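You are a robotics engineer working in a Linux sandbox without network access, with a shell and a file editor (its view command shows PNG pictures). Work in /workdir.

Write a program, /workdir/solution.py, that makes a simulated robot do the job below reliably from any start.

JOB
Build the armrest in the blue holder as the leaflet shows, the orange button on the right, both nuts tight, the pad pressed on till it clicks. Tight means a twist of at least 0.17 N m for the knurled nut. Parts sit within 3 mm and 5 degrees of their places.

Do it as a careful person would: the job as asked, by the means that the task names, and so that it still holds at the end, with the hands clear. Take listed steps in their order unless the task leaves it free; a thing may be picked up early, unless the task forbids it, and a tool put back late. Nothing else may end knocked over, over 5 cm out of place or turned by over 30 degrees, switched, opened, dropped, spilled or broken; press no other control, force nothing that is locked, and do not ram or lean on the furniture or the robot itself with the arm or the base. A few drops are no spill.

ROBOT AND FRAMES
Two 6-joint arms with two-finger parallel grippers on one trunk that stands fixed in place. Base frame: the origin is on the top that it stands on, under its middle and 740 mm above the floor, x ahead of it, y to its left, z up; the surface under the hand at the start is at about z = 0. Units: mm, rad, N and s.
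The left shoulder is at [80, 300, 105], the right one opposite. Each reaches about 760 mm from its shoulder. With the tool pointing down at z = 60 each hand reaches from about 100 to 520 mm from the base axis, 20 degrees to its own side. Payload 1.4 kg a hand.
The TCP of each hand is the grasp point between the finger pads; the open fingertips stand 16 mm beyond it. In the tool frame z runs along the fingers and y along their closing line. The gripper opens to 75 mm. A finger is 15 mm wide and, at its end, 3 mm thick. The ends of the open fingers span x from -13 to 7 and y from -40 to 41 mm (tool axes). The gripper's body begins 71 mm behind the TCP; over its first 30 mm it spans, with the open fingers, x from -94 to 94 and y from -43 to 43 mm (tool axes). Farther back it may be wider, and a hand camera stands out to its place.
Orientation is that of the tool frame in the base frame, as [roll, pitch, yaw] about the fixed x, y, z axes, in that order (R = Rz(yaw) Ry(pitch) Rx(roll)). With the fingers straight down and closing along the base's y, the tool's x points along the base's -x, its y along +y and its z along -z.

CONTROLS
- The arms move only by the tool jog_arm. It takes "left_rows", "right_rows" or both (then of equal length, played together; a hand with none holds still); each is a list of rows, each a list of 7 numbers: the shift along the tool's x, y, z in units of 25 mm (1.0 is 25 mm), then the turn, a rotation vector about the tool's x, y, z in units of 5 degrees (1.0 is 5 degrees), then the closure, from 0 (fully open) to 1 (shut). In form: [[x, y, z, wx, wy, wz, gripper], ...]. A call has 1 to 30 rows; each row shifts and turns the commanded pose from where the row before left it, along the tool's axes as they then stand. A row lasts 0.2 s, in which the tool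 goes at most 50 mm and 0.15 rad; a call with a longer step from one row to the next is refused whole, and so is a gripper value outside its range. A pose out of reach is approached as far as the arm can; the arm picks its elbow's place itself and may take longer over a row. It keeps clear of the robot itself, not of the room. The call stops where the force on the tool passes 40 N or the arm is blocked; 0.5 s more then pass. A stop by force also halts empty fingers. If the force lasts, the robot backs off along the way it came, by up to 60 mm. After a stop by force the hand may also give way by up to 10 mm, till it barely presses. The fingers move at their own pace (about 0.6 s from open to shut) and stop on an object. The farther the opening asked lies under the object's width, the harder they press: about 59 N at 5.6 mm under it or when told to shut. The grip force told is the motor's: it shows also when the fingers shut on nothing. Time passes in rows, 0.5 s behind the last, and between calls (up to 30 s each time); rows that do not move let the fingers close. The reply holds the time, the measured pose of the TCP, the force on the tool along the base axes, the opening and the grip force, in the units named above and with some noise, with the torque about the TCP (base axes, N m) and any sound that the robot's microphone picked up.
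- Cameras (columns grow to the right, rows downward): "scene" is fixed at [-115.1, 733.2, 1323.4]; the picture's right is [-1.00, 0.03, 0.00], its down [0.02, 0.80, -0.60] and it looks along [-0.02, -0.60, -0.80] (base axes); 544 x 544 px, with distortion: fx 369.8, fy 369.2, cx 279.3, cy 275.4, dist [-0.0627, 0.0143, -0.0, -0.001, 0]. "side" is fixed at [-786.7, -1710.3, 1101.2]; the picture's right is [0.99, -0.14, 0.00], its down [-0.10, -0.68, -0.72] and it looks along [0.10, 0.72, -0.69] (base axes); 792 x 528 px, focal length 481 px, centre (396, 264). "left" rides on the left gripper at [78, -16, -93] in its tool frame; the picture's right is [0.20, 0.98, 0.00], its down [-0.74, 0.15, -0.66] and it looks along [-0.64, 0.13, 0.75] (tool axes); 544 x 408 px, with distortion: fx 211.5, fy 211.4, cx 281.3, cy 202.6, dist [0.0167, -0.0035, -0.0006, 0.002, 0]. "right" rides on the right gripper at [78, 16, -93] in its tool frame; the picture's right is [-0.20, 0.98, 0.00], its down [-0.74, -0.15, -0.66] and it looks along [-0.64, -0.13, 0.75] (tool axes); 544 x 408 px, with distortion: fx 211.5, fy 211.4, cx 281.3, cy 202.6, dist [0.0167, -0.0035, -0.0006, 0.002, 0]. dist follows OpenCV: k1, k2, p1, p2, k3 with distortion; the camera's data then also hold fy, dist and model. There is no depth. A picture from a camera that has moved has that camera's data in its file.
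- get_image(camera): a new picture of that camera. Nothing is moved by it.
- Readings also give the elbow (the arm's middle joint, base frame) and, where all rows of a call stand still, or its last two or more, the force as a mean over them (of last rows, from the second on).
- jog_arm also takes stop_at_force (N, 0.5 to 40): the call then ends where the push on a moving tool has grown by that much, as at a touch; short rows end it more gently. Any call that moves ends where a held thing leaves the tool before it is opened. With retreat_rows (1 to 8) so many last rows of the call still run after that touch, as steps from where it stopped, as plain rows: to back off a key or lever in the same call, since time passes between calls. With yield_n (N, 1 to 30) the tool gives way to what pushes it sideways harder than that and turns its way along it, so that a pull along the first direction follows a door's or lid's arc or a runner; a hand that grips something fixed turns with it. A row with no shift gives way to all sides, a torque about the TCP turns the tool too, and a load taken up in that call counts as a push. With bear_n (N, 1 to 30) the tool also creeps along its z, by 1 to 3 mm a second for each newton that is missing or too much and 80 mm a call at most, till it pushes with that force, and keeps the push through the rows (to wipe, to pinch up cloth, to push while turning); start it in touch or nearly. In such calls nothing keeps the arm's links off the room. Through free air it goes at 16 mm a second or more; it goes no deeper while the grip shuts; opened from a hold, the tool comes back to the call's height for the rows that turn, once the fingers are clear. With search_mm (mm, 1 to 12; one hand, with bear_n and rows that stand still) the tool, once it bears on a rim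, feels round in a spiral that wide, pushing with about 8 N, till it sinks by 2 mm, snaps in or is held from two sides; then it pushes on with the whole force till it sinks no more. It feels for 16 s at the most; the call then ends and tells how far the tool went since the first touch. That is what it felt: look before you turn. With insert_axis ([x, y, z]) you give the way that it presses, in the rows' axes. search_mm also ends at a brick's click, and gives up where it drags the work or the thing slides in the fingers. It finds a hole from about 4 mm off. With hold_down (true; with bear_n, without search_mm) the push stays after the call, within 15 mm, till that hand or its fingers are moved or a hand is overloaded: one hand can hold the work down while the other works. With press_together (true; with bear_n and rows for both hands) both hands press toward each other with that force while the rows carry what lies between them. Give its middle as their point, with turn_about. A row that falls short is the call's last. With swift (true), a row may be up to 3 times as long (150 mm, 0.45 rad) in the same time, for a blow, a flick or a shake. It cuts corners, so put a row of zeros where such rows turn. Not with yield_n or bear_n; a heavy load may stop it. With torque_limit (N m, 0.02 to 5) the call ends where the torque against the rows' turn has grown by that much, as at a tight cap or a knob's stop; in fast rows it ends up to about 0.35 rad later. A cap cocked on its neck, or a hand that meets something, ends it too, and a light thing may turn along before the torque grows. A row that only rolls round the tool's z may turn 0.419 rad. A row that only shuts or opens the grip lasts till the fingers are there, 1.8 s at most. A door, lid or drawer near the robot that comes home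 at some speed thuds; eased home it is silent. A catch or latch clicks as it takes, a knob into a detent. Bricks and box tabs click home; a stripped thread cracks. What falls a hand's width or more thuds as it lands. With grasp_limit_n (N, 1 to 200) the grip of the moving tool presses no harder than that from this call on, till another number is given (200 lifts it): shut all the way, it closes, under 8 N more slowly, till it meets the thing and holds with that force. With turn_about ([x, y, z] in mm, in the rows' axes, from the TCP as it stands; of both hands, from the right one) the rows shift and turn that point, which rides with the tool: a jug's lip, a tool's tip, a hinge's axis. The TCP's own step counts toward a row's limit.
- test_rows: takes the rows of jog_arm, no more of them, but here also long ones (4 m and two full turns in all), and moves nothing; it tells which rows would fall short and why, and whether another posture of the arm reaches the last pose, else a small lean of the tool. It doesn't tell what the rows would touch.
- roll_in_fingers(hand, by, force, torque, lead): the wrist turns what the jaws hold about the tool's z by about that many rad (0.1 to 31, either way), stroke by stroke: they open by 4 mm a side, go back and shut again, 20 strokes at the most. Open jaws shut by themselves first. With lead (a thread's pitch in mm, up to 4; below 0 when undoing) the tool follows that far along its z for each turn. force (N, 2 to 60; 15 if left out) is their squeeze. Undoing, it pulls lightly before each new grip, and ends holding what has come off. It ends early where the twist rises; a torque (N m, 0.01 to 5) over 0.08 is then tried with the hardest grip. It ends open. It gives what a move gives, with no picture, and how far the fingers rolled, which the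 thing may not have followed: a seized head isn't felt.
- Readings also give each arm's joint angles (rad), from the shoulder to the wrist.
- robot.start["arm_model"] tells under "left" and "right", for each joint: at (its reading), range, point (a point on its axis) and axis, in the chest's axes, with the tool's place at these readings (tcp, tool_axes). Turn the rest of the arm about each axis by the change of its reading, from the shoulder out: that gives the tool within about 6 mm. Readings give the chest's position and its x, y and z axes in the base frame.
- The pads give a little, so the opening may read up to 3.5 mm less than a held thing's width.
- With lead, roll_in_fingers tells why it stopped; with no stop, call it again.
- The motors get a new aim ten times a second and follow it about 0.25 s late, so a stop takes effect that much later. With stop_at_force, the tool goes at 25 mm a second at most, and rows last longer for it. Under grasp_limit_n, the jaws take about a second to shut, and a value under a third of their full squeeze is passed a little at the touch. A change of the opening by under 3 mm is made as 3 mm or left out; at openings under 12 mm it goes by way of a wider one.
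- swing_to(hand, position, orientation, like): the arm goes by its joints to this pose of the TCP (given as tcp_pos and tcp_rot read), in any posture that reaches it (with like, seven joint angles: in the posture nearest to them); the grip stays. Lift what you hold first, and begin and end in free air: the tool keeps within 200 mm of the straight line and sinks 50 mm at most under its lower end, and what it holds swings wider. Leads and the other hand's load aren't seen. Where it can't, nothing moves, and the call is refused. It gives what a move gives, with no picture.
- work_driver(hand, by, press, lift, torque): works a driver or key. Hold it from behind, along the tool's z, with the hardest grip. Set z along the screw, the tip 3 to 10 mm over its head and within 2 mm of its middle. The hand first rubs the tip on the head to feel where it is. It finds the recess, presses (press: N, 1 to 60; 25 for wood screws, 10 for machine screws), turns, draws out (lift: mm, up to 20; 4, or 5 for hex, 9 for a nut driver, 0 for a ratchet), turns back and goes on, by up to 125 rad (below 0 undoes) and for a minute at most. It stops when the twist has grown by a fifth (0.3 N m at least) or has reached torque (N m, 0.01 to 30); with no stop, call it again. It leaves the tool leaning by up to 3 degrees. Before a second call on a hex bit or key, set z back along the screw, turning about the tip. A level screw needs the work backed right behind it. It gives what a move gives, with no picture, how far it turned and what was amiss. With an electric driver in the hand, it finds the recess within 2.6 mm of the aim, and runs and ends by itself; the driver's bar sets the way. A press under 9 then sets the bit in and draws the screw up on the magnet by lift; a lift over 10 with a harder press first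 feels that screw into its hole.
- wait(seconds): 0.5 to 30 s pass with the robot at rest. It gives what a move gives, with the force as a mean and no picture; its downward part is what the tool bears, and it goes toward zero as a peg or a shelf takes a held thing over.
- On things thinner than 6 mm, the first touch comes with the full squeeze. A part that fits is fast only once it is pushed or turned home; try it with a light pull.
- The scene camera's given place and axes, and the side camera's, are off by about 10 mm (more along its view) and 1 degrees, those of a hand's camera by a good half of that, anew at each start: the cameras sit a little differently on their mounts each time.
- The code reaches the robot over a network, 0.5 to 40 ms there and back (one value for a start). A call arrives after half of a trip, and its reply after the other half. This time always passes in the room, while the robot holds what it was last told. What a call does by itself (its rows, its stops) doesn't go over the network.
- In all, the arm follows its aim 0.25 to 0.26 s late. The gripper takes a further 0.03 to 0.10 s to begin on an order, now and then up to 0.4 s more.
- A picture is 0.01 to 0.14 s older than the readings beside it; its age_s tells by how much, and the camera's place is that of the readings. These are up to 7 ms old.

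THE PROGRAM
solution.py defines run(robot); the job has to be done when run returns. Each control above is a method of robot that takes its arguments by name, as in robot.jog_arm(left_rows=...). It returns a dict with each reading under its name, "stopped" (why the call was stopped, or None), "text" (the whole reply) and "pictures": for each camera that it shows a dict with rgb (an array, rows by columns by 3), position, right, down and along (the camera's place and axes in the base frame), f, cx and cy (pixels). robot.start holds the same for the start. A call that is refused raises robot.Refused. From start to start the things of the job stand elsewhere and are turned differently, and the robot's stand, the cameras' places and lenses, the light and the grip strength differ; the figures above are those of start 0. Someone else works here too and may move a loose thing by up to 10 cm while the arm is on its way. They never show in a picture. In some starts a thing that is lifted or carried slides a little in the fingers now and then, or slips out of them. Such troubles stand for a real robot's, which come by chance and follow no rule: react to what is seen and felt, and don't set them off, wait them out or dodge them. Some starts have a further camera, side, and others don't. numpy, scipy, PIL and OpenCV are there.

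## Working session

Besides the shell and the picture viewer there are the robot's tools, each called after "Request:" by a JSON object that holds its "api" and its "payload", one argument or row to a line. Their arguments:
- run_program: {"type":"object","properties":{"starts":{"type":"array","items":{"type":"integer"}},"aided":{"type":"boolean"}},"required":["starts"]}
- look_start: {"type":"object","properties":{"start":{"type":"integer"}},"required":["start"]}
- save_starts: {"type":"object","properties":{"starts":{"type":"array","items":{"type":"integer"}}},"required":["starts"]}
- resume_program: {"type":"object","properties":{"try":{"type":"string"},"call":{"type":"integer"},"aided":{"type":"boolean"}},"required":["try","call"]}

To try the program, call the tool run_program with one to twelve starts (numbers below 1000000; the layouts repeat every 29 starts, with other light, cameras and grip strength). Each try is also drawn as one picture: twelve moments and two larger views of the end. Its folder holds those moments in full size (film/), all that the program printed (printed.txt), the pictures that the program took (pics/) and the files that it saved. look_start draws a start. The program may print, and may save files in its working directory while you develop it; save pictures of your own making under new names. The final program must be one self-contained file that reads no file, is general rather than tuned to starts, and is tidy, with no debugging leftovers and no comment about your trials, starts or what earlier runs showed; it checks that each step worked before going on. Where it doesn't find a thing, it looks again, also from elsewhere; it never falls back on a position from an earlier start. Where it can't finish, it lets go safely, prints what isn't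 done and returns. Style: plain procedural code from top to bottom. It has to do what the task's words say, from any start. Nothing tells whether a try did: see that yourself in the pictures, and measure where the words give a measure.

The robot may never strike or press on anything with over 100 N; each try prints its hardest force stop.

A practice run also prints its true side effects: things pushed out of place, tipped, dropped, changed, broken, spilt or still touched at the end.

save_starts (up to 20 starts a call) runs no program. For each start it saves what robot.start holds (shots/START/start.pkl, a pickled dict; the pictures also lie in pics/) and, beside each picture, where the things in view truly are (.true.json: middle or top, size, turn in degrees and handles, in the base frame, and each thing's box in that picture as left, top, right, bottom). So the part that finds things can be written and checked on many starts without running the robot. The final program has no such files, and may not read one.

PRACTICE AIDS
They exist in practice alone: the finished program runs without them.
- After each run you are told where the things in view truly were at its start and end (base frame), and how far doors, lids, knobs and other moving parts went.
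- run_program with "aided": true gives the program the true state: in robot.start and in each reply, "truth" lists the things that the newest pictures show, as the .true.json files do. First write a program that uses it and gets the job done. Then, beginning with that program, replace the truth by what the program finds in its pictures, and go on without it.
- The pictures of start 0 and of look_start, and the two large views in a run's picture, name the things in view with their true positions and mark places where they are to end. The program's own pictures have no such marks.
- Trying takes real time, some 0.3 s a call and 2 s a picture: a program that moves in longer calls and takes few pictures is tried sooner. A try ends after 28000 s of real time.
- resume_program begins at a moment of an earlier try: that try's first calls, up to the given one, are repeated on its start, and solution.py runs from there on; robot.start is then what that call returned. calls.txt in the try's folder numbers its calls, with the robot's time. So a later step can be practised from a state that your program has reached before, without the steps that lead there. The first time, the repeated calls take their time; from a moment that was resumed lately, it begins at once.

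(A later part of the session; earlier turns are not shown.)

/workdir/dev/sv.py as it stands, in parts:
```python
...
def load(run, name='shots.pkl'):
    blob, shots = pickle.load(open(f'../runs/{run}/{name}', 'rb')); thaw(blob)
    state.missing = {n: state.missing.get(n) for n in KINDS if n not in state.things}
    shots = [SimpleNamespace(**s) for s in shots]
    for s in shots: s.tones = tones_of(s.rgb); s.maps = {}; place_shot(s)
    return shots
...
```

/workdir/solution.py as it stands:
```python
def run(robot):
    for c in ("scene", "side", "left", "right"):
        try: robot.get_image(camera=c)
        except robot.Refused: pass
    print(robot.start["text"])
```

```bash
cd /workdir; cat src/e_see.py
```

```text
# ---------------------------------------------------------------- pictures

OPPONENT = np.array([[.33, .34, .33], [.8, -.8, 0], [.4, .4, -.8]], np.float32)
FREE_ROWS, NEAR = 275, 125.


def camera_place(picture):
    axes = np.array([picture["right"], picture["down"], picture["along"]], float).T
    return frame(picture["position"], Rotation.from_matrix(axes).as_matrix())


def stance_of(hand):
    """A record of how the arm stands; its drift is what the pictures add to the joint readings."""
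    arm = state.arms[hand]
    if arm.stance is None or abs(arm.stance.motors - arm.motors).max() > .0015 or abs(arm.stance.opening - arm.opening) > 1:
        near = arm.stance is not None and abs(arm.stance.motors - arm.motors).max() < .35
        arm.stance = SimpleNamespace(hand=hand, motors=arm.motors, way=arm.way, opening=arm.opening, burden=arm.burden,
                                     drift=arm.stance.drift if near else np.zeros(6))
    return arm.stance


def place_shot(shot):
    """Works out where the tools and the camera were when the picture was taken."""
    for stance in shot.stances.values():
        stance.q = true_angles(stance.hand, stance.motors, stance.way, stance.burden)
        stance.pose = nudged(linkage(stance.hand, stance.q)[2], stance.drift)
    arm = state.arms[shot.hand]
    shot.pose = shot.stances[shot.hand].pose @ nudged(arm.mount, arm.errors[MOUNT])
    return shot


def tones_of(rgb):
    """Brightness and two colour contrasts, with the grain smoothed."""
    return cv2.GaussianBlur(rgb.astype(np.float32) @ OPPONENT.T, (0, 0), .6)


def take(hand):
    """A picture from this hand's camera."""
    picture = state.robot.get_image(camera=hand)["pictures"][hand]
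    arm = state.arms[hand]
    arm.motors = solve_joints(hand, camera_place(picture) @ inverse(arm.mount), as_read=True)
    stance_of(hand).motors = arm.motors
    rgb = picture["rgb"][:FREE_ROWS + 10].copy()
    return place_shot(SimpleNamespace(hand=hand, rgb=rgb, tones=tones_of(rgb), maps={}, lens=arm.lens, dist=arm.dist,
                                      size=arm.size, stances={h: stance_of(h) for h in HANDS}))


def project(shot, points):
    """The pixels of points, and which of them lie in the usable part of the picture."""
    x, y, z = np.moveaxis((points - shot.pose[:3, 3]) @ shot.pose[:3, :3], -1, 0)
    x, y = x / np.maximum(z, 1), y / np.maximum(z, 1)
    k1, k2, p1, p2, k3 = shot.dist
    r2 = np.minimum(x * x + y * y, 3.5)
    gain = 1 + r2 * (k1 + r2 * (k2 + r2 * k3))
    u = shot.lens[0, 2] + shot.lens[0, 0] * (x * gain + 2 * p1 * x * y + p2 * (r2 + 2 * x * x))
    v = shot.lens[1, 2] + shot.lens[1, 1] * (y * gain + 2 * p2 * x * y + p1 * (r2 + 2 * y * y))
    return np.stack([u, v], -1), (z > 25) & (u > 3) & (u < shot.size[1] - 4) & (v > 3) & (v < FREE_ROWS)


def sample(image, pixels):
    """The image's values at rows of pixels."""
    return cv2.remap(image, pixels.astype(np.float32), None, cv2.INTER_LINEAR, borderMode=cv2.BORDER_REPLICATE)


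def fingers(stance):
    return [SimpleNamespace(shape=FINGERS[side], pose=frame((0, side * stance.opening / 2, 0)), hand=stance.hand)
            for side in (1, -1)]


def pose_in(shot, thing):
    return thing.pose if thing.hand is None else shot.stances[thing.hand].pose @ thing.pose


def hidden_by(shape, pose, eye, points, swell):
    """Which points the solid, grown by swell, hides from the eye."""
    eye, points = carry(inverse(pose), eye), carry(inverse(pose), points)
    hidden = np.zeros(len(points), bool)
    near = distance_to_sight(shape.middle[None], eye, points)[:, 0] < shape.reach + 3
    for planes in shape.pieces if near.any() else ():
        start = points[near] @ planes[:, :3].T + planes[:, 3] - swell
        change = planes[:, :3] @ eye + planes[:, 3] - swell - start
        crossing = -start / np.where(abs(change) < 1e-9, 1e-9, change)
        hidden[near] |= (np.where(change < 0, crossing, 0).max(1).clip(0) <
                         np.where(change >= 0, crossing, 1).min(1).clip(None, 1))
    return hidden


def distance_to_sight(centres, eye, points):
    """The distances of the centres (columns) from the lines of sight to the points (rows)."""
    rays, centres = points - eye, centres - eye
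    share = (rays @ centres.T / (rays ** 2).sum(1)[:, None]).clip(0, 1)
    return norm(centres - share[..., None] * rays[:, None])


def unhidden(shot, points, things, own=None):
    """Which points the camera sees past the robot and those things."""
    eye, far = shot.pose[:3, 3], shot.stances[OTHER[shot.hand]]
    seen = project(shot, points)[1]
    for other in fingers(shot.stances[shot.hand]) + fingers(far) + FOOT_PLATES + things:
        if seen.any() and not (other.shape is own and other.hand):
            swell = 1.2 if other.hand else .3
            seen[seen] = ~hidden_by(other.shape, pose_in(shot, other), eye, points[seen], swell)
    centres, radii = arm_balls(far.hand, far.q, far.opening)
    bulk = np.vstack([np.c_[centres, radii][radii > 13]] + FIXTURES)
    seen[seen] = (distance_to_sight(bulk[:, :3], eye, points[seen]) > bulk[:, 3] * .85).all(1)
    return seen


def visible_edges(shot, thing):
    """The numbers of the thing's edge points that show in the picture, and which of them are on its outline."""
    shape, pose, eye = thing.shape, pose_in(shot, thing), shot.pose[:3, 3]
    sight = unit(carry(inverse(pose), eye) - shape.at)
    first, second = (shape.n1 * sight).sum(1) > 0, (shape.n2 * sight).sum(1) > 0
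    index = np.flatnonzero(np.where(shape.sharp, first | second, first != second))
    points = carry(pose, shape.at[index])
    seen = unhidden(shot, points, [other for other in state.things.values() if other is not thing], shape)
    seen[seen] = ~hidden_by(shape, pose, eye, points[seen], -.35)
    index = index[seen]
    return index, ((first != second) | shape.on_rim)[index]


def busy_map(shot, glinting):
    """Where the picture is full of fine lines, as on a coil of wire; against the table some of them glint."""
    if "busy" not in shot.maps:
        brightness = shot.tones[..., 0] + 60
        small, middling, large = (cv2.getStructuringElement(cv2.MORPH_ELLIPSE, (size, size)) for size in (3, 5, 7))
        slopes = sum((cv2.Sobel(shot.tones, -1, *order, scale=1 / 8) ** 2).sum(-1) for order in ((1, 0), (0, 1))) / brightness ** 2
        ridges = cv2.morphologyEx(np.log(brightness), cv2.MORPH_TOPHAT, large) ** 2
        lines = cv2.erode(cv2.morphologyEx(slopes / (slopes + .035 ** 2), cv2.MORPH_CLOSE, middling), small)
        glints = cv2.dilate(cv2.morphologyEx(ridges / (ridges + .07 ** 2), cv2.MORPH_CLOSE, large), small)
        shot.maps["busy"] = {False: lines, True: np.minimum(lines, glints)}
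    return shot.maps["busy"][glinting]


def match_edges(shot, thing, index, reach):
    """Looks up to reach pixels across each edge point for the picture's edge; very near edges count in coarser pixels."""
    shape, pose = thing.shape, pose_in(shot, thing)
    points = carry(pose, shape.at[index])
    pixels, *moved = project(shot, points + np.r_[np.zeros((1, 3)), np.eye(3) * .1][:, None])[0]
    motion = (np.stack(moved, -1) - pixels[..., None]) * 10
    along = (motion @ (shape.along[index] @ pose[:3, :3].T)[..., None])[..., 0]
    size = np.minimum(norm(along) * shape.length[index], 6) / 6
    along = unit(along)
    across = along[:, ::-1] * (1, -1)
    steps, coarse = np.arange(-2 * reach - 3, 2 * reach + 4) / 2, np.maximum(NEAR / norm(points - shot.pose[:3, 3]), 1)[:, None]
    line = pixels[:, None] + steps[:, None] * (across * coarse)[:, None]
    image = busy_map(shot, bool(pose[2, 3] < 20)) if shape.coiled else shot.tones
    before, middle, after = (sample(image, line + side * along[:, None]) for side in (-1.2, 0, 1.2))
    profile = (before + middle + after) / 3
    if shape.coiled:
        outward = np.sign((across * (pixels - project(shot, carry(pose, shape.middle))[0])).sum(1))
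        contrast, level = (profile[:, :-2] - profile[:, 2:]) * outward[:, None], 4.
    else:
        contrast = norm(profile[:, 2:] - profile[:, :-2]) - .2 * norm(after - before)[:, 1:-1]
        level = profile[:, 2:-2, 0] + 60
    low, peak, high = contrast[:, :-2], contrast[:, 1:-1], contrast[:, 2:]
    offsets = steps[2:-2] + .25 * (low - high) / np.minimum(low - 2 * peak + high, -1e-6)
    strength = np.where((peak >= low) & (peak > high), peak.clip(0), 0) / level
    belief = strength ** 2 / (strength ** 2 + .028 ** 2)
    best = np.arange(len(index)), (belief * np.exp(-2 * (steps[2:-2] / (reach + .5)) ** 2)).argmax(1)
    return SimpleNamespace(points=points, pixels=pixels, pull=(across[:, None] @ motion)[:, 0] / coarse, size=size,
                           offset=offsets[best].clip(-reach - 1, reach + 1), belief=belief[best])


def support(shots, thing, holes_only=False):
    """The share of the thing's visible outline that the pictures bear out, and that outline's length in pixels."""
    good = total = 0.
    for shot in shots:
        index, outline = visible_edges(shot, thing)
        outline &= thing.shape.on_rim[index] | (not holes_only)
        if outline.any():
            match = match_edges(shot, thing, index[outline], 2)
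            good += match.size @ (match.belief * np.exp(-match.offset ** 2 / 2.5))
            total += match.size.sum()
    return good / max(total, 1e-6), total * 6


def about(point, R=np.eye(3)):
    """Turns a nudge about the point, given in the axes R, into a twist about the base's origin."""
    M = np.kron(np.eye(2), R)
    M[:3, 3:] = np.cross(point, R.T).T
    return M


def common_features(shots):
    """For each two pictures that show the same small features, the cameras' rays to them."""
    sift, features, ties = cv2.SIFT_create(700, contrastThreshold=.02), [], []
    for shot in shots:
        spots, marks = sift.detectAndCompute(cv2.cvtColor(shot.rgb[:FREE_ROWS], cv2.COLOR_RGB2GRAY), None)
        if len(spots) > 8:
            flat = cv2.undistortPoints(np.array([[spot.pt] for spot in spots]) - .25, shot.lens, shot.dist)[:, 0]
            features.append((shot, unit(np.c_[flat, np.ones(len(flat))]), np.sqrt(marks / marks.sum(1, keepdims=True))))
    for (first, a, marks_a), (second, b, marks_b) in itertools.combinations(features, 2):
        unlike = 1 - marks_a @ marks_b.T
        best, (least, next_least) = unlike.argmin(1), np.partition(unlike, 1, 1)[:, :2].T
        good = (least < .55 * next_least) & (unlike.argmin(0)[best] == np.arange(len(a))) & (norm(a - b[best]) > .02)
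        if good.sum() > 5:
            ties.append((first, second, a[good], b[best[good]]))
    return ties


def ray_misses(first, second, a, b):
    """By how many pixels the rays of two cameras miss each other, and how that changes with a twist of the first."""
    (a, moment_a), (b, moment_b) = [(rays @ T[:3, :3].T, np.cross(T[:3, 3], rays @ T[:3, :3].T))
                                    for rays, T in ((a, first.pose), (b, second.pose))]
    base = second.pose[:3, 3] - first.pose[:3, 3]
    scale = first.lens[0, 0] / np.sqrt((np.cross(base, a) ** 2 + np.cross(base, b) ** 2).sum(1) + 400)
    change = np.c_[np.cross(a, b), np.cross(a, moment_b) + np.cross(moment_a, b)]
    return -(a * moment_b + b * moment_a).sum(1) * scale, change * scale[:, None]


def fit(shots, things, spreads, reaches=(8, 5, 3, 2, 2), drift=(.7, .15), ties=None, blind=.01):
    """Moves the things' edge models onto the pictures; spreads tell how far (mm, degrees) each pose may be off.

    A thing's size in a picture tells its distance to within blind mm. With ties, the arms are calibrated as well.
    """
    calibrate = ties is not None
    stances = list({id(s): s for shot in shots for s in shot.stances.values()}.values())
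    blocks = {id(item): slice(6 * i, 6 * i + 6) for i, item in enumerate(list(things) + stances)}
    count = 6 * len(blocks)
    error_blocks = {hand: slice(count + 30 * i, count + 30 * i + 30) for i, hand in enumerate(HANDS)}
    units = np.repeat((1, DEG), 3)
    stiffness = np.concatenate([np.multiply(s, units) for s in spreads] + [np.repeat(drift, 3) * units] * len(stances)
                               + [ERROR_SPREAD] * 2 * calibrate) ** -2.
    guesses, drifts = [thing.pose for thing in things], [stance.drift * (not calibrate) for stance in stances]
    pairs = [(shot, thing) for shot in shots
             for thing in list(things) + (fingers(shot.stances[shot.hand]) if calibrate else [])]

    def tool_motion(stance):
        M = np.zeros((6, len(stiffness)))
        M[:, blocks[id(stance)]] = about(stance.pose[:3, 3])
        if calibrate:
            J, load = jacobian(stance.hand, stance.q, np.zeros(3)), own_weight(stance.hand, stance.motors, stance.burden)
            M[:, error_blocks[stance.hand]] = np.hstack([J, J * load, J * stance.way, 0 * J, about(FOOT[stance.hand])])
        return M

    def camera_motion(shot):
        M = tool_motion(shot.stances[shot.hand])
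        if calibrate:
            M[:, error_blocks[shot.hand]][:, MOUNT] = about(shot.pose[:3, 3], shot.stances[shot.hand].pose[:3, :3])
        return M

    def add(offsets, J, M, weight, sight=np.zeros(3)):
        width = max(reach / 2, 1.)
        weight, nearing = weight / (1 + (offsets / width) ** 2) ** 2 / width, J[:, :3] @ sight
        weighted = J.T * weight
        weighted -= np.outer(weighted @ nearing, weight * nearing) / (weight @ nearing ** 2 + blind ** -2)
        H[:] += M.T @ (weighted @ J) @ M
        b[:] += M.T @ (weighted @ offsets)

    for round_number, reach in enumerate(reaches):
        cameras = {id(shot): camera_motion(place_shot(shot)) for shot in shots}
        if round_number in (0, len(reaches) - 2):
            edges = [visible_edges(shot, thing)[0] for shot, thing in pairs]
        H = np.diag(stiffness)
        b = -stiffness * np.concatenate([gap(guess, thing.pose) for guess, thing in zip(guesses, things)]
                                        + [stance.drift - usual for usual, stance in zip(drifts, stances)]
                                        + [state.arms[hand].errors - USUAL_ERRORS for hand in HANDS] * calibrate)
        for tie in ties or ():
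            add(*ray_misses(*tie), cameras[id(tie[0])] - cameras[id(tie[1])], .3)
        for (shot, thing), index in zip(pairs, edges):
            if len(index) < 4:
                continue
            parent = shot.stances.get(thing.hand)
            M = (tool_motion(parent) if parent else 0) - cameras[id(shot)]
            if id(thing) in blocks:
                M[:, blocks[id(thing)]] = about(pose_in(shot, thing)[:3, 3], parent.pose[:3, :3] if parent else np.eye(3))
            match = match_edges(shot, thing, index, reach)
            add(match.offset, np.c_[match.pull, np.cross(match.points, match.pull)], M,
                match.size * match.belief * (1 if id(thing) in blocks else .3), unit(match.points.mean(0) - shot.pose[:3, 3]))
        step = np.linalg.solve(H, b)
        for thing in things:
            thing.pose = nudged(thing.pose, step[blocks[id(thing)]])
        for stance in stances:
            stance.drift = stance.drift + step[blocks[id(stance)]]
        for hand in HANDS * calibrate:
            state.arms[hand].errors = state.arms[hand].errors + step[error_blocks[hand]]
    for shot in shots:
        place_shot(shot)
    return np.sqrt(np.diag(np.linalg.inv(H)))[:6 * len(things)].reshape(-1, 6) / units


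def edge_maps(shot, blur):
    """For eight directions, how much more of an edge runs across them at each pixel than round about."""
    if blur not in shot.maps:
        dx, dy = (cv2.Sobel(shot.tones, -1, *order, scale=1 / 8) / (shot.tones[..., :1] + 60) for order in ((1, 0), (0, 1)))
        xx, xy, yy = (dx * dx).sum(-1), (dx * dy).sum(-1), (dy * dy).sum(-1)
        direction = np.arctan2(2 * xy, xx - yy)
        belief = (xx + yy) / (xx + yy + .028 ** 2)
        maps = [belief * np.cos(direction - np.float32(k * np.pi / 4)).clip(0) ** 2 for k in range(8)]
        maps = [cv2.GaussianBlur(m, (0, 0), blur) - cv2.GaussianBlur(m, (0, 0), 3 * blur) for m in maps]
        shot.maps[blur] = (np.array(maps) * 100 * blur).round().clip(-127, 127).astype(np.int8)
    return shot.maps[blur]


def edge_scores(shot, thing, index, poses, blur):
    """How well those edge points of the thing meet the picture's edges, for each of many poses."""
    shape, parent = thing.shape, shot.stances[thing.hand].pose if thing.hand else np.eye(4)
    pixels, seen = project(shot, carry(parent @ poses, shape.at[index]))
    along = project(shot, carry(parent @ poses, shape.at[index] + shape.along[index]))[0] - pixels
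    sector = np.round(np.arctan2(along[..., 0], -along[..., 1]) * 8 / np.pi).astype(int) % 8
    column, row = np.moveaxis(np.round(pixels).astype(int) * seen[..., None], -1, 0)
    return (edge_maps(shot, blur)[sector, row, column] * seen * np.minimum(norm(along) * shape.length[index], 6)).sum(-1)


def evolve(poses, pivot, spread, scores):
    """Scatters poses about a point of the shape, ever more finely round the best ones; returns the best and its score."""
    for score, (count, share, kept) in zip(scores, ((1500, 1, 25), (400, .25, 8), (400, .08, 1))):
        parents = poses[np.arange(count) % len(poses)]
        scatter = state.rng.normal(size=(count, 6)) * spread * np.repeat((1, DEG), 3) * share
        at = parents[:, :3, :3] @ pivot + parents[:, :3, 3]
        poses = np.vstack([poses, frame(at + scatter[:, :3], Rotation.from_rotvec(scatter[:, 3:]).as_matrix()) @ shifted(parents, -at)])
        merits = score(poses)
        poses = poses[np.argsort(-merits)[:kept]]
    return poses[0], merits.max()


def comb(shots, thing, spread):
    """Leaves the thing at that pose round its own whose edges match best."""
    edges = [visible_edges(shot, thing)[0] for shot in shots]
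    edges = [index[::len(index) // 90 + 1] for index in edges]
    pivot = inverse(thing.pose)[:3, 3] if thing.hand else thing.shape.middle
    scores = [lambda poses, blur=blur: sum(edge_scores(shot, thing, index, poses, blur) for shot, index in zip(shots, edges))
              for blur in (3.5, 1.8, 1.)]
    thing.pose = evolve(thing.pose[None], pivot, spread, scores)[0]


def align(shot, things, span=7.):
    """Shifts the camera, or the other hand if that holds them, across the line of sight until the things match best."""
    sight = unit(carry(pose_in(shot, things[0]), things[0].shape.middle) - shot.pose[:3, 3])
    across = unit(np.cross(sight, shot.pose[:3, 1]))
    steps = np.stack(np.meshgrid(*[np.linspace(-span, span, 21)] * 2), -1).reshape(-1, 2)
    shifts, score = steps @ np.array([across, np.cross(sight, across)]), 0
    for thing in things:
        index, axes = visible_edges(shot, thing)[0], shot.stances[thing.hand].pose[:3, :3] if thing.hand else np.eye(3)
        stride = len(index) // 300 + 1
        score += stride * edge_scores(shot, thing, index[::stride], shifted(thing.pose, shifts @ axes), 1.4)
    best = shifts[((score.clip(0) + 200) / (2 + (norm(steps) / span) ** 2)).argmax()]
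    stance = shot.stances[things[0].hand or shot.hand]
    stance.drift = stance.drift + np.r_[best if things[0].hand else -best, 0, 0, 0]
    place_shot(shot)


def recover(shots, thing, spread, wide_spread, guesses, good):
    """Fits one thing; while the pictures bear that out poorly, combs round other guesses. Keeps the best support."""
    fit(shots, [thing], [spread])
    best = support(shots, thing)[0], thing.pose
    for guess, enough in zip(guesses, [good] * 2 + [good - .15] * len(guesses)):
        if best[0] < enough:
            thing.pose = guess
            comb(shots, thing, wide_spread)
            fit(shots, [thing], [spread], reaches=(4, 3, 2, 2))
            shown, length = support(shots, thing)
            best = max(best, (shown * length / (length + 8) - .06, thing.pose), key=lambda pair: pair[0])
    thing.support, thing.pose = best
```

```bash
cd /workdir; cat src/f_find.py; ls runs/037_start121; sed -n 1,5p runs/037_start121/calls.txt; grep -n "leant" runs/037_start121/log.txt
```

```text
# ---------------------------------------------------------------- finding things

CELL, STEP, WHOLE_TABLE = 3., 4, ((-30, 760), (-640, 640))
ON_TABLE, LOOSE = (1.5, 1.5, 1, .3, .3, 2), (2, 2, 2, 8, 8, 8)


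def table_points(shot):
    """Where the lines of sight through a coarse grid of pixels come down to the table."""
    grid = np.mgrid[0:FREE_ROWS:STEP, 0:shot.size[1]:STEP][::-1].transpose(1, 2, 0) + (STEP - 1) / 2
    flat = cv2.undistortPoints(grid.reshape(-1, 1, 2), shot.lens, shot.dist)[:, 0]
    rays = np.c_[flat, np.ones(len(flat))] @ shot.pose[:3, :3].T
    return (shot.pose[:3, 3] + rays * (1 - shot.pose[2, 3]) / np.minimum(rays[:, 2:], -.05)).reshape(*grid.shape[:2], 3)


def colours_of(shot):
    """Each pixel's colour, as compared with the table's in the same picture."""
    if "colours" not in shot.maps:
        colours = np.log(cv2.GaussianBlur(shot.rgb[:FREE_ROWS].astype(np.float32), (0, 0), .6) + 12) @ OPPONENT.T
        points, table = table_points(shot), np.array([4.85, .12, .22])
        near = colours[::STEP, ::STEP][norm(points[..., :2] - (300, 0)) < 650]
        for width in (.08, .05, .03, .03):
            weights = np.exp(-(((near - table) / (.4, width / 2, width)) ** 2).sum(1) / 2)
            table = (weights @ near + 5 * table) / (weights.sum() + 5)
        shot.maps["colours"] = colours - table.astype(np.float32)
    return shot.maps["colours"]


def likeness(shot, kind):
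    """Two maps: how likely each pixel shows that kind of thing, and whether anything known stands in the way."""
    own, table = (np.exp(-(((colours_of(shot) - np.float32(mean)) / np.float32(spread)) ** 2).sum(-1) / 2) / np.prod(spread) ** .5
                  for mean, spread in (COLOURS[kind], COLOURS["table"]))
    points = table_points(shot)
    clear = unhidden(shot, points.reshape(-1, 3), [thing for thing in state.things.values() if not thing.shape.deck])
    clear = cv2.resize(clear.reshape(points.shape[:2]).astype(np.float32), None, fx=STEP, fy=STEP)[:FREE_ROWS]
    clear = cv2.erode(clear, np.ones((7, 7), np.uint8))
    return np.dstack([clear * own / (own + table + .04 / np.prod(COLOURS[kind][1]) ** .5), clear]).astype(np.float32)


def presence(views, points):
    """For rows of points, the share of the views in which they have the colour that is sought."""
    total = np.zeros(points.shape[:-1] + (2,))
    for shot, maps in views:
        pixels, seen = project(shot, points)
        total += sample(maps, pixels) * (seen * (400 / np.maximum(norm(points - shot.pose[:3, 3]), 250)) ** 2)[..., None]
    return total[..., 0] / (total[..., 1] + .7)


def probes(shape, rest):
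    """Points just inside the edges of the resting shape, and points just outside them."""
    shell = max(shape.reach / 6, 5)
    edges = state.rng.choice(len(shape.at), 6000, p=shape.length / shape.length.sum())
    points = shape.at[edges] + state.rng.normal(size=(6000, 3)) * shell * .6
    outside, heights = depth(shape.pieces, points), carry(rest, points)[:, 2]
    inner, outer = outside < -.5, (outside > shell / 3) & (heights > -1)
    if shape.shiny:  # its upright faces mirror the table
        inner &= depth(shape.pieces, points + 4 * rest[2, :3]) > 0
        outer &= abs(heights - np.median(heights[inner])) < shell
    return points[inner][:50], points[outer][:70]


def floor_under(points, *but):
    """The points straight below these on the table, or on the shelf that stands there."""
    floor = points * (1, 1, 0)
    for shelf in standing(*but):
        if shelf.shape.deck:
            inside = depth(shelf.shape.pieces, carry(inverse(shelf.pose), points * (1, 1, 0) + 3 * UP)) < 0
            floor[..., 2] += shelf.shape.deck * inside
    return floor


def seeds(views, inner, outer, region):
    """The places and headings in the region (x and y spans) at which the inner points, and not the outer, show the colour."""
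    height, radius = np.percentile(inner[:, 2], 40), int(norm(np.vstack([inner, outer])[:, :2]).max() / CELL) + 2
    grid = floor_under(np.stack(np.meshgrid(*[np.arange(*span, CELL) for span in region], 0, indexing="ij"), -1)[:, :, 0])
    free = (room_to(standing() + FOOT_PLATES, grid + UP * max(height, 5), 0.) > 3) & (norm(grid[..., :2]) > 62)
    found = presence(views, grid + UP * height).astype(np.float32)
    turns, scores = turn(2, np.linspace(0, 2 * np.pi, 2 * radius, endpoint=False)), []
    for R in turns:
        pattern = np.zeros((2 * radius + 1,) * 2, np.float32)
        for points, weight in ((inner, 1), (outer, -.8)):
            np.add.at(pattern, tuple(((points @ R[:2].T / CELL).round().astype(int) + radius).T), weight / len(points))
        scores.append(cv2.filter2D(found, -1, cv2.GaussianBlur(pattern, (0, 0), .8), borderType=cv2.BORDER_CONSTANT))
    best = np.max(scores, 0) * free
    peaks = np.argwhere((best == cv2.dilate(best, np.ones((radius + 3,) * 2, np.uint8))) & (best > best.max() * .4))
    peaks = tuple(peaks[np.argsort(-best[tuple(peaks.T)])[:6]].T)
    return frame(grid[peaks], turns[np.array([score[peaks] for score in scores]).argmax(0)])


def new_thing(name, pose):
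    return SimpleNamespace(name=name, shape=SHAPES[name.split()[-1]], pose=pose, hand=None, spread=LOOSE, merit=0.)


def half_turned(shape, pose):
    return pose @ frame(shape.middle, turn(2, np.pi)) @ frame(-shape.middle)


def candidates(views, name, region, rest):
    """The likely poses of the named thing in the region, resting that way, as things with a merit."""
    shape, found = SHAPES[KINDS[name]], []
    inner, outer = probes(shape, rest)
    for seed in seeds(views, carry(rest, inner), carry(rest, outer), region):
        near = [view for view in views if project(view[0], carry(seed @ rest, inner))[1].mean() > .4]
        near = sorted(near, key=lambda view: norm((view[0].pose - seed)[:3, 3]))[:10]
        shots = [shot for shot, _ in near]

        def contrast(poses):
            return presence(near, carry(poses, inner)).mean(1) - .8 * presence(near, carry(poses, outer)).mean(1)

        pose, colour = evolve(seed @ frame(R=turn(2, np.arange(50) * np.pi / 25)) @ rest, shape.middle,
                              (shape.reach / 4, shape.reach / 4, 3, 0, 0, 25), [contrast] * 3)
        if colour < .2 or np.median(room_to(standing(), carry(pose, inner), 0., -np.inf)) < 1:
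            continue
        if found and colour < .6 * max(thing.colour for thing in found):
            continue
        for flip in range(1 + (shape.spins == 1)):
            thing = new_thing(name, half_turned(shape, pose) if flip else pose)
            comb(shots[:7], thing, (2 + shape.reach / 8, 2 + shape.reach / 8, 2.5, .3, .3, 9))
            fit(shots, [thing], [(5, 5, 4, 1, 1, 6)], reaches=(4, 3), drift=(.01, .01))
            settle(shots, thing)
            sunk = room_to(standing(), carry(thing.pose, inner), 0., -np.inf).min() < -2
            thing.merit = thing.support * colour * (1 if rest[2, 2] == 1 else .85) * (.3 if sunk else 1)
            thing.colour = colour
            found.append(thing)
    return found


def stand(thing):
    """Stands the thing on what is under it, if it is near one of its ways to rest."""
    shape = thing.shape
    rest = shape.rests[rest_like(shape, thing.pose)]
    floor, lowest = floor_under(carry(thing.pose, shape.middle), thing), carry(thing.pose, shape.corners)[:, 2].min()
    thing.spread = LOOSE
    if lean_of(shape, rest) @ lean_of(shape, thing.pose) > np.cos(14 * DEG) and abs(lowest - floor[2]) < 9:
        likes = spun(shape, thing.pose)[:, :3, :3] @ rest[:3, :3].T
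        R = likes[likes[:, 2, 2].argmax()]
        thing.pose, thing.spread = frame(floor, turn(2, heading(R))) @ rest, ON_TABLE


def adjust(shots, thing):
    """Fits a resting thing, and the cameras' places, to the pictures and notes how well they support it."""
    stand(thing)
    close = [shot for shot in shots if norm(carry(thing.pose, thing.shape.middle) - shot.pose[:3, 3]) < 220]
    for shot in close:
        align(shot, [thing])
    fit(shots, [thing], [np.multiply(thing.spread, (2, 2, 1.5, 1, 1, 2))], reaches=(4, 3, 2, 2),
        drift=(.5 + 1.5 * len(close) / max(len(shots), 1), .1))
    thing.support = support(shots, thing)[0]


def settle(shots, thing):
    """Adjusts the thing and puts the cameras back where they were."""
    drifts = [(stance, stance.drift) for shot in shots for stance in shot.stances.values()]
    adjust(shots, thing)
    for stance, drift in drifts:
        stance.drift = drift
    for shot in shots:
        place_shot(shot)


def lean_of(shape, pose):
    """Which way is up in the shape's axes, as far as it matters for a shape that looks the same when spun."""
    up = pose[2, :3]
    return up if shape.spins == 1 else np.r_[abs(up[:2]), up[2]] if shape.spins == 2 else np.r_[norm(up[:2]), up[2]]


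def rest_like(shape, pose):
    """The number of that way to rest which is nearest to the pose."""
    return np.argmax([lean_of(shape, rest) @ lean_of(shape, pose) for rest in shape.rests])


def remember(thing):
    state.things[thing.name] = thing
    state.missing.pop(thing.name, None)


def forget(thing, places):
    """Counts the thing as missing; it is likely to be near those places."""
    del state.things[thing.name]
    state.missing[thing.name] = np.array(places)


def find(shots, name, region=WHOLE_TABLE, least=.45, sure=.67):
    """Seeks a missing thing in the pictures, upright first and in other ways unless it is then sure."""
    views, shape, found = [(shot, likeness(shot, KINDS[name])) for shot in shots], SHAPES[KINDS[name]], []
    for rest in shape.rests + shape.leans:
        found = sorted(found + candidates(views, name, region, rest), key=lambda thing: -thing.merit)
        if found and found[0].support > sure and found[0].merit > .35 * sure:
            break
    report(name, found)
    if found and found[0].support > least and found[0].merit > .32 * least:
        remember(found[0])
    return name in state.things


def crossings(ties):
    """The points in space at which the rays to common features meet."""
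    points = [np.zeros((0, 3))]
    for first, second, a, b in ties:
        meet = abs(ray_misses(first, second, a, b)[0]) < 1
        a, b, base = a @ first.pose[:3, :3].T, b @ second.pose[:3, :3].T, second.pose[:3, 3] - first.pose[:3, 3]
        normal = np.cross(a, b)
        length = (np.cross(base, b) * normal).sum(1) / (normal ** 2).sum(1)
        points.append((first.pose[:3, 3] + a * length[:, None])[meet & (norm(normal) > .15) & (length > 0) & (length < 900)])
    return np.vstack(points)


def find_leaflet(shots, ties):
    """Finds the leaning sheet that most of the common features lie on."""
    points = crossings(ties)
    points = points[(points[:, 2] > 15) & (points[:, 2] < 265)]
    axes = turn(2, np.arange(-90, 91) * DEG)
    ahead, aside, up = np.moveaxis(points @ axes, -1, 0)
    front = ahead - up * 158 / 265
    votes = np.array([np.convolve(np.histogram(row, 400, (200, 1000))[0], np.ones(4), "same") for row in front])
    if votes.max() < 40:
        return
    best, step = np.unravel_index(votes.argmax(), votes.shape)
    middle = np.percentile(aside[best][abs(front[best] - 200 - 2 * step) < 5], (1, 99)).mean()
    leaflet = new_thing("leaflet", frame(axes[best] @ (200 + 2 * step + 96, middle, 0), axes[best]))
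    comb(shots, leaflet, (22, 22, 3, .3, .3, .7))
    settle(shots, leaflet)
    remember(leaflet)
calls.txt
ck_bracket.pkl
ck_bracket_held.pkl
ck_column.pkl
ck_column_held.pkl
ck_sleeve.pkl
ck_sleeve_held.pkl
film
film.png
lags.pkl
log.pkl
log.txt
pics
printed.txt
solution.py
1 1.2 s jog_arm
2 2.3 s jog_arm
3 5.0 s jog_arm
4 9.0 s jog_arm
5 9.0 s get_image
75:   SOUND 284 the right forearm leant on something, up to 10 N
77:   SOUND 286 the right forearm leant on something, up to 8 N
80:   SOUND 294 the right forearm leant on something, up to 5 N
83:   SOUND 296 the right forearm leant on something, up to 4 N
```

```bash
cd /workdir; wc -l runs/037_start121/calls.txt; tail -3 runs/037_start121/calls.txt; sed -n 60,100p runs/037_start121/log.txt; ls runs/037_start121/film; tail -5 runs/037_start121/log.txt; cat runs/037_start121/printed.txt | cut -c1-600; cat dev/build.py
```

```text
335 runs/037_start121/calls.txt
333 511.3 s jog_arm
334 511.3 s get_image
335 511.4 s get_image
  guide sleeve [  0.3   0.2 -21.9  -0.6  -0.2   0.2] [[0.77, 0.81], [0.86, 0.86]] 245
  seated sleeve [-0.11 -0.18 -0.13] [  0.81 369.66]
== checkpoint sleeve call 250 t 377.0 cpu 38
  inspect column left 3 [237.25 472.01  79.35] 0 False 0.8
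  holes [0.78 0.03]
move column left 10.7 40.0 [231.84 271.43   0.  ] [-0.34  0.   -0.94]
  pick column [  0.8  793.05] [ 0.34  0.99  0.28 -0.04 -0.04 -0.22] 260
  pick column [  0.83 799.15] [ 0.48  1.29  0.28  0.02 -0.12 -0.26] 262
  width 39.7 [0.01 0.19 0.56 0.   0.   0.01]
  in hand 0.83 [ 0.29  0.21 -0.32 -0.42  0.27 -0.67] 268
  in hand 0.86 [ 0.05 -0.   -0.04  0.01 -0.   -0.  ] 270
  on table [ 2.58 -1.3  -0.95 -0.   -0.01 -0.01]
  inspect column left 3 [229.31 272.79  67.78] 0 False 0.78
  holes [0.8  0.04]
move column right 4.6 40.0 None [-0.71  0.   -0.71]
   SOUND 284 the right forearm leant on something, up to 10 N
  pick column [  0.85 588.78] [-4.76  1.7   0.22  0.01  0.28  0.38] 285
   SOUND 286 the right forearm leant on something, up to 8 N
  pick column [  0.84 728.69] [-3.02  0.73 -0.12 -0.09  0.16  0.19] 288
  width 39.7 [ 1.04  0.84 -1.69 -0.01  0.01  0.01]
   SOUND 294 the right forearm leant on something, up to 5 N
  in hand 0.92 [ 0.   -3.31 -0.86  1.17  0.56 -1.5 ] 295
== checkpoint column_held call 295 t 471.8 cpu 58
   SOUND 296 the right forearm leant on something, up to 4 N
  in hand 0.88 [ 0.   -0.15 -0.01  0.06 -0.01 -0.09] 297
  in hand 0.44 [-0.1  -0.04  0.09  0.02 -0.03  0.  ] 303
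  guide column [  2.9  -4.3 -89.4   0.9  -0.4  -0.5] [[0.88, 0.13, 0.67], [0.0, 0.17, 0.77]] 303
  in hand 0.77 [ 0.15  0.1  -0.17 -0.03  0.02  0.01] 306
  guide column [ -1.9  -4.  -78.3   0.7   0.1   0.1] [[0.85, 0.71], [0.0, 0.86]] 306
  in hand 0.78 [ 0.15  0.09 -0.16  0.    0.03  0.08] 309
  guide column [  0.2  -3.3 -80.5   0.6   0.2  -0.1] [[0.85, 0.66], [0.0, 0.86]] 309
  in hand 0.77 [ 0.21  0.12 -0.22 -0.02  0.04  0.06] 312
  guide column [  1.    0.7 -81.6   1.4   0.4   0.1] [[0.85, 0.64], [0.0, 0.85]] 312
  guide column [ -0.5  -1.5 -72.9   1.6   0.3   0.2] [[0.87, 0.64], [0.0, 0.85]] 315
  in hand 0.77 [ 0.05 -0.01 -0.03 -0.01  0.01  0.  ] 318
  guide column [  0.6  -2.8 -73.9  -0.1   0.5  -0.1] [[0.84, 0.67], [0.0, 0.87]] 318
  guide column [  0.7  -0.6 -70.5  -0.8   0.7  -0.2] [[0.85, 0.66], [0.0, 0.84]] 321
  in hand 0.75 [ 0.1   0.05 -0.11 -0.    0.01  0.03] 324
  guide column [  0.9  -1.3 -59.6  -0.3   0.1   0. ] [[0.84, 0.6], [0.0, 0.84]] 324
  in hand 0.73 [ 0.08  0.02 -0.09  0.01  0.02  0.04] 327
  guide column [  0.3  -0.7 -42.9  -0.3   0.1   0. ] [[0.87, 0.55], [0.0, 0.83]] 327
00_0s.png
01_22s.png
02_50s.png
03_68s.png
04_116s.png
05_147s.png
06_196s.png
07_236s.png
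08_278s.png
09_340s.png
10_434s.png
11_511s.png
  guide column [  0.3  -0.7 -42.9  -0.3   0.1   0. ] [[0.87, 0.55], [0.0, 0.83]] 327
  in hand 0.73 [ 0.06  0.01 -0.06  0.    0.01  0.  ] 330
  guide column [  0.4  -0.9 -43.   -0.4  -0.   -0. ] [[0.86, 0.57], [0.0, 0.85]] 330
  seated column [-0.97  1.37 -1.82] [   0.77 1165.01]
== checkpoint column call 335 t 511.3 cpu 67
bracket does not go onto the holder. / SOUND 284 the right forearm leant on something, up to 10 N / SOUND 286 the right forearm leant on something, up to 8 N / SOUND 294 the right forearm leant on something, up to 5 N / SOUND 296 the right forearm leant on something, up to 4 N
done 3 calls 335 cpu 67 MB 482
"""build.py [extra dev files...] [ck=path] [NAME=value]: concatenates src/*.py (+ dev files) into solution.py and dev/sol.py"""
import sys,glob,os,pickle
os.chdir('/workdir')
src=''.join(open(f).read() for f in sorted(glob.glob('src/*.py')))
open('dev/sol.py','w').write(src)
args=sys.argv[1:]
if args==['final']: open('solution.py','w').write(src)
elif args:
    extra='\n\nRESUME = None\n'
    for a in args:
        if a.startswith('ck='):
            b=open(a[3:],'rb').read(); extra+=f'RESUME = {b!r}\n'; print('resume call',pickle.loads(b)[0])
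        elif '=' in a: extra+=a+'\n'
    extra+=''.join('\n\n'+open('dev/'+f).read() for f in args if '=' not in f)
    open('solution.py','w').write(src+extra)
```

```bash
cd /workdir; ls runs/038_start121 runs/038_start121/pics | head -30; cat runs/038_start121/printed.txt | cut -c1-800; sed -n 280,290p runs/038_start121/calls.txt; sed -n 280,290p runs/037_start121/calls.txt; cat solution.py | head -30
```

```text
runs/038_start121:
calls.txt
film
film.png
pics
printed.txt
solution.py

runs/038_start121/pics:
322_scene.json
322_scene.png
323_side.json
323_side.png
324_left.json
324_left.png
325_right.json
325_right.png
t: 450.1
left_tcp_pos: [372.1, 240.8, 320.9]
left_tcp_rot: [1.576, 0.999, 2.327]
left_ft_force: [1.9, -1.6, 3.1]
left_ft_torque: [-0.01, 0.0, -0.14]
left_width: 58.9
left_gripper_force: 0.0
left_joint angles: [0.744, -0.25, 0.0, 2.059, -0.201, 3.065, -0.534]
left_elbow: [27.0, 331.0, 361.0]
right_tcp_pos: [382.8, 109.4, 248.4]
right_tcp_rot: [3.0, 0.937, -2.669]
right_ft_force: [-1.4, -4.1, -0.2]
right_ft_torque: [-0.11, 0.07, 0.05]
right_width: 58.1
right_gripper_force: 0.0
right_joint angles: [0.96, 0.372, 0.0, 1.136, 0.714, 1.822, 0.29]
right_elbow: [126.2, -204.9, 351.0]
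right hand out of reach, approached as far as the arm can: row 1 (row 1: the arm would meet the other arm; short by 41.0 mm and 0.052 rad)
right joints allow a turn about the tool's z of: [1.222, 0.0]
chest position: [-0.0, -0.1, 104.8]
chest axes: [[1.0, 0.0, 0.0], [0.0, 1.0, 0.0], [0.0, 0.0, 1.0]]
stops so far: 1, the hardest at 41 N
280 433.6 s jog_arm
281 433.6 s get_image
282 442.7 s jog_arm
283 449.4 s jog_arm
284 450.1 s jog_arm
285 450.1 s get_image
286 450.1 s get_image
287 450.2 s get_image
288 450.2 s get_image
280 440.4 s jog_arm
281 440.4 s get_image
282 451.0 s jog_arm
283 457.5 s jog_arm
284 459.5 s jog_arm
285 459.6 s get_image
286 461.9 s jog_arm
287 463.2 s jog_arm
288 463.2 s get_image
289 464.6 s jog_arm
290 466.1 s jog_arm
def run(robot):
    for c in ("scene", "side", "left", "right"):
        try: robot.get_image(camera=c)
        except robot.Refused: pass
    print(robot.start["text"])
```

```bash
cd /workdir/dev; cat > t.py <<'E'
import pickle, numpy as np
L,F=pickle.load(open('../runs/037_start121/log.pkl','rb'))
for x in L:
    if 281<=x['n']<=298 and x['name']!='get_image':
        r=x['r']; print(x['n'],x['name'],list(x['kw']),r['t'],r['left_joint angles'],r['right_joint angles'],r['right_tcp_pos'],r['right_elbow'],r['left_elbow'],r['left_tcp_pos'],r['right_ft_force'],r['left_ft_force'])
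print([x for x in L if x['n']==284][0]['r']['text'])
E
python t.py; ls ../runs/037_start121/pics | sed -n '1,200p' | tr '\n' ' ' | cut -c1-1500
```

```text
282 jog_arm ['left_rows'] 451.0 [-0.908, -0.661, 0.0, 1.286, 1.278, 1.58, 0.075] [-0.988, -0.686, 0.0, 1.302, 1.187, 1.456, -0.014] [168.2, -430.0, 446.2] [-21.0, -176.9, 309.2] [-27.9, 188.0, 313.1] [163.4, 429.0, 427.8] [0.1, -0.4, -0.3] [1.6, -1.3, -3.6]
283 jog_arm ['right_rows'] 457.5 [-0.904, -0.661, 0.0, 1.283, 1.279, 1.583, 0.075] [1.0, 0.422, 0.0, 1.072, 0.747, 1.798, 0.325] [366.0, 132.9, 243.1] [129.0, -192.0, 346.1] [-27.9, 188.0, 313.1] [163.3, 428.7, 428.1] [-4.0, -6.7, -4.8] [2.2, -1.0, -4.0]
284 jog_arm ['right_rows'] 459.5 [-0.897, -0.661, 0.0, 1.283, 1.279, 1.581, 0.073] [1.363, 0.634, 0.0, 1.03, 0.646, 1.878, 0.401] [211.8, 254.8, 165.2] [96.0, -128.1, 318.0] [-29.0, 189.1, 312.9] [164.1, 428.1, 428.1] [3.7, -8.2, 0.2] [3.1, -2.1, -3.6]
286 jog_arm ['right_rows'] 461.9 [-0.902, -0.661, 0.0, 1.283, 1.279, 1.581, 0.075] [1.391, 0.747, 0.0, 0.949, 0.625, 1.841, 0.384] [194.6, 281.9, 134.4] [96.0, -104.1, 299.1] [-28.0, 188.0, 313.0] [163.3, 428.4, 428.3] [-1.3, -13.9, -3.7] [1.3, -1.4, -4.2]
287 jog_arm ['right_rows'] 463.2 [-0.902, -0.661, 0.0, 1.283, 1.279, 1.581, 0.075] [1.391, 0.747, 0.0, 0.96, 0.618, 1.841, 0.382] [194.8, 281.3, 131.4] [96.0, -104.1, 299.1] [-28.0, 188.0, 313.0] [163.3, 428.4, 428.3] [1.6, 5.1, 3.7] [1.8, -0.8, -4.1]
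289 jog_arm ['right_rows'] 464.6 [-0.904, -0.661, 0.0, 1.281, 1.279, 1.581, 0.073] [1.384, 0.78, 0.0, 0.922, 0.63, 1.831, 0.37] [198.1, 285.4, 125.2] [98.0, -98.1, 293.2] [-28.0, 188.0, 313.0] [163.1, 428.4, 428.4] [-3.3, -12.9, -4.3] [2.0, -2.0, -3.6]
290 jog_arm ['right_rows'] 466.1 [-0.904, -0.661, 0.0, 1.281, 1.279, 1.581, 0.073] [1.389, 0.782, 0.0, 0.967, 0.585, 1.868, 0.372] [201.0, 285.6, 113.9] [97.1, -97.0, 292.1] [-28.0, 188.0, 313.0] [163.1, 428.4, 428.5] [1.5, 7.6, 3.0] [1.4, -0.7, -3.1]
291 jog_arm ['right_rows'] 467.2 [-0.904, -0.661, 0.0, 1.281, 1.279, 1.581, 0.073] [1.386, 0.782, 0.0, 0.937, 0.611, 1.845, 0.37] [199.5, 286.5, 122.1] [98.1, -98.2, 292.1] [-28.0, 188.0, 313.0] [163.1, 428.4, 428.6] [-2.0, -8.6, -3.6] [0.3, -0.4, -2.5]
292 jog_arm ['right_rows'] 468.5 [-0.904, -0.661, 0.0, 1.281, 1.279, 1.581, 0.073] [1.389, 0.782, 0.0, 0.934, 0.613, 1.859, 0.374] [200.4, 286.1, 123.0] [97.1, -97.0, 292.1] [-28.0, 188.0, 313.0] [163.0, 428.4, 428.6] [1.1, 0.5, 0.8] [1.5, -0.8, -2.5]
293 jog_arm ['right_rows'] 469.9 [-0.904, -0.661, 0.0, 1.281, 1.279, 1.581, 0.073] [1.389, 0.782, 0.0, 0.934, 0.613, 1.864, 0.377] [200.7, 286.1, 123.1] [97.1, -97.0, 292.1] [-28.0, 188.0, 313.0] [163.0, 428.4, 428.7] [0.2, -0.7, -1.4] [1.5, 0.1, -2.8]
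294 jog_arm ['right_rows'] 471.8 [-0.904, -0.661, 0.0, 1.281, 1.279, 1.581, 0.073] [1.381, 0.826, 0.0, 0.735, 0.789, 1.855, 0.374] [203.8, 282.6, 150.1] [100.0, -90.0, 284.0] [-28.0, 188.0, 313.0] [163.1, 428.5, 428.7] [-1.7, -14.0, -8.7] [1.1, -0.5, -2.2]
296 jog_arm ['right_rows'] 475.5 [-0.904, -0.661, 0.0, 1.279, 1.279, 1.58, 0.073] [0.955, 0.497, 0.0, 0.545, 1.381, 1.082, -0.408] [268.1, 101.6, 313.1] [145.2, -180.9, 336.9] [-28.0, 188.0, 313.0] [163.2, 428.5, 429.0] [1.7, 3.4, -0.5] [1.8, -0.1, -1.8]
298 jog_arm ['right_rows'] 476.7 [-0.904, -0.661, 0.0, 1.279, 1.279, 1.581, 0.073] [0.949, 0.393, 0.0, 0.771, 1.237, 1.07, -0.426] [268.0, 100.8, 305.2] [130.1, -201.9, 348.9] [-28.0, 188.0, 313.0] [163.1, 428.5, 429.0] [5.8, 9.0, 6.4] [2.0, -0.4, -2.8]
t: 459.5
left_tcp_pos: [164.1, 428.1, 428.1]
left_tcp_rot: [-2.937, 1.234, -2.018]
left_ft_force: [3.1, -2.1, -3.6]
left_ft_torque: [0.04, -0.01, 0.06]
left_width: 58.6
left_gripper_force: 0.1
left_joint angles: [-0.897, -0.661, 0.0, 1.283, 1.279, 1.581, 0.073]
left_elbow: [-29.0, 189.1, 312.9]
right_tcp_pos: [211.8, 254.8, 165.2]
right_tcp_rot: [2.985, 0.864, -2.389]
right_ft_force: [3.7, -8.2, 0.2]
right_ft_torque: [-0.13, 0.02, 0.1]
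right_width: 58.1
right_gripper_force: 0.1
right_joint angles: [1.363, 0.634, 0.0, 1.03, 0.646, 1.878, 0.401]
right_elbow: [96.0, -128.1, 318.0]
right joints allow a turn about the tool's z of: [0.698, -1.047]
the right forearm leant on something, up to 10 N
chest position: [-0.0, -0.1, 104.8]
chest axes: [[1.0, 0.0, 0.0], [0.0, 1.0, 0.0], [0.0, 0.0, 1.0]]
091_right.json 091_right.png 095_left.json 095_left.png 097_left.json 097_left.png 101_left.json 101_left.png 104_left.json 104_left.png 106_left.json 106_left.png 112_left.json 112_left.png 116_left.json 116_left.png 118_left.json 118_left.png 120_right.json 120_right.png 123_right.json 123_right.png 125_left.json 125_left.png 126_right.json 126_right.png 128_left.json 128_left.png 129_right.json 129_right.png 131_left.json 131_left.png 132_right.json 132_right.png 134_left.json 134_left.png 135_right.json 135_right.png 137_left.json 137_left.png 138_right.json 138_right.png 140_left.json 140_left.png 141_right.json 141_right.png 143_left.json 143_left.png 144_right.json 144_right.png 147_left.json 147_left.png 148_right.json 148_right.png 150_left.json 150_left.png 151_right.json 151_right.png 153_left.json 153_left.png 154_right.json 154_right.png 156_left.json 156_left.png 157_right.json 157_right.png 159_left.json 159_left.png 160_right.json 160_right.png 162_left.json 162_left.png 167_left.json 167_left.png 169_left.json 169_left.png 171_right.json 171_right.png 174_right.json 174_right.png 176_left.json 176_left.png 177_right.json 177_right.png 179_left.json 179_left.png 180_right.json 180_right.png 182_left.json 182_left.png 183_right.json 183_right.png 185_left.json 185_left.png 186_right.json 186_right.png 188_left.json 188_left.png 189_right.json 189_right.png 191_left.json 191_left.png 192_right.json 192_right.png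 194_left.json 194_left.png 195_right.json 195_righ
```

```bash
cd /workdir; python -c "
from PIL import Image
a=Image.open('runs/038_start121/pics/323_side.png'); b=Image.open('runs/038_start121/pics/322_scene.png')
print(a.size,b.size)
a=a.crop((330,60,660,330)).resize((990,810),Image.LANCZOS); b=b.crop((60,100,400,440)).resize((810,810),Image.LANCZOS)
c=Image.new('RGB',(1800,810)); c.paste(a,(0,0)); c.paste(b,(990,0)); c.save('view/a.png')"
```

```text
(792, 528) (544, 544)
```

View /workdir/view/a.png

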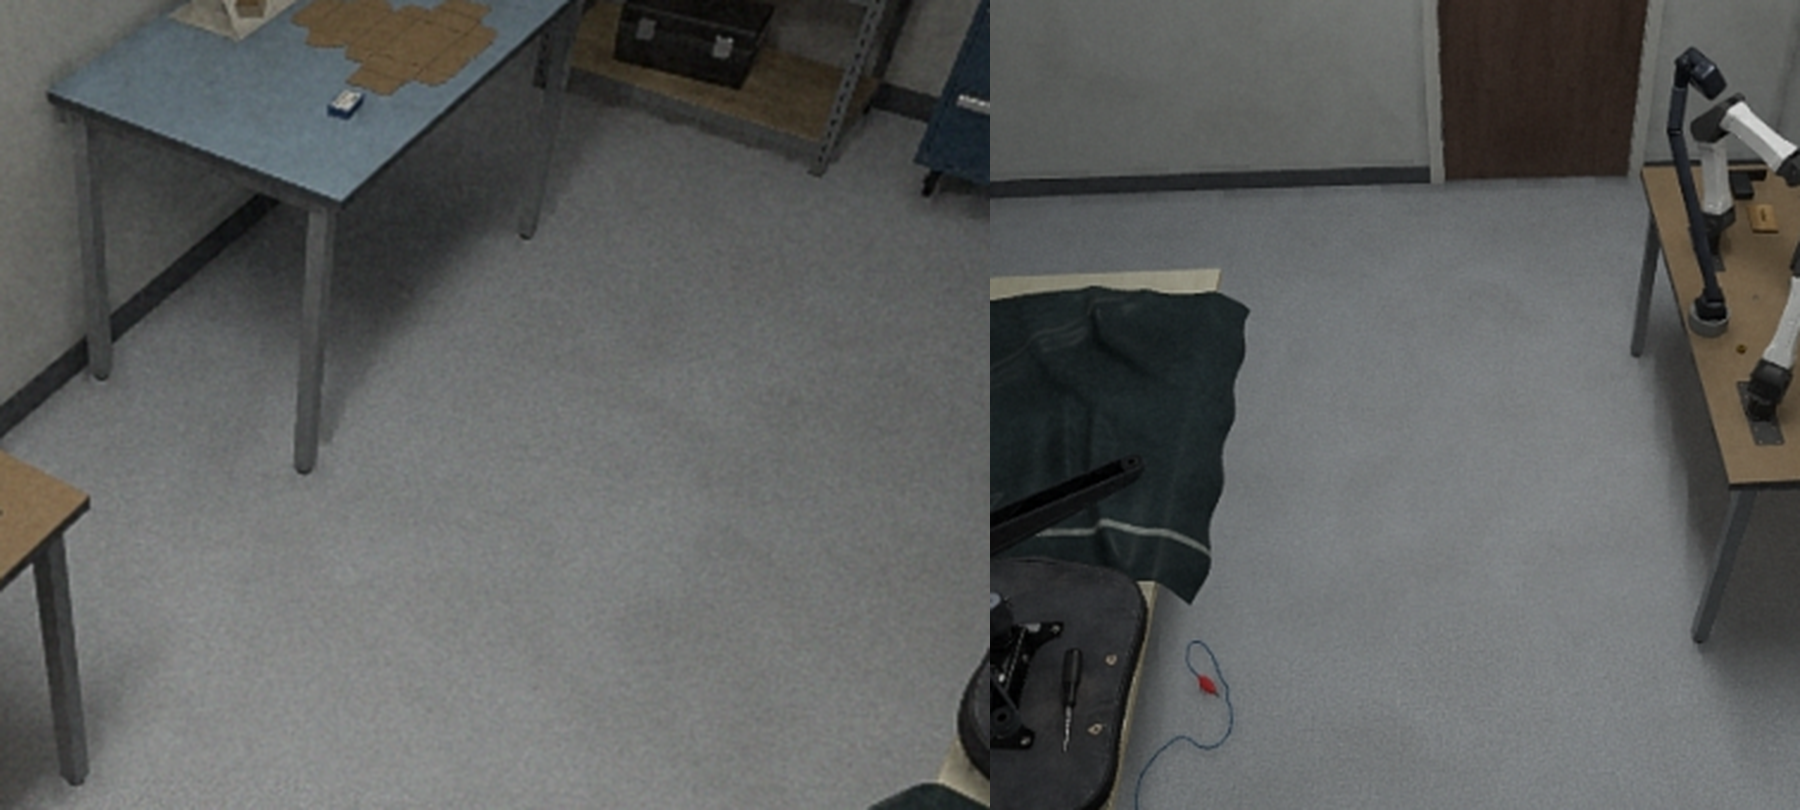

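```bash
cd /workdir; python -c "
from PIL import Image
a=Image.open('runs/038_start121/pics/323_side.png'); b=Image.open('runs/038_start121/pics/322_scene.png')
c=Image.new('RGB',(1700,800)); c.paste(a,(0,0)); c.paste(b.crop((320,100,544,310)).resize((853,800),Image.LANCZOS),(800,0)); c.save('view/a.png')"
```

```text
(no output)
```

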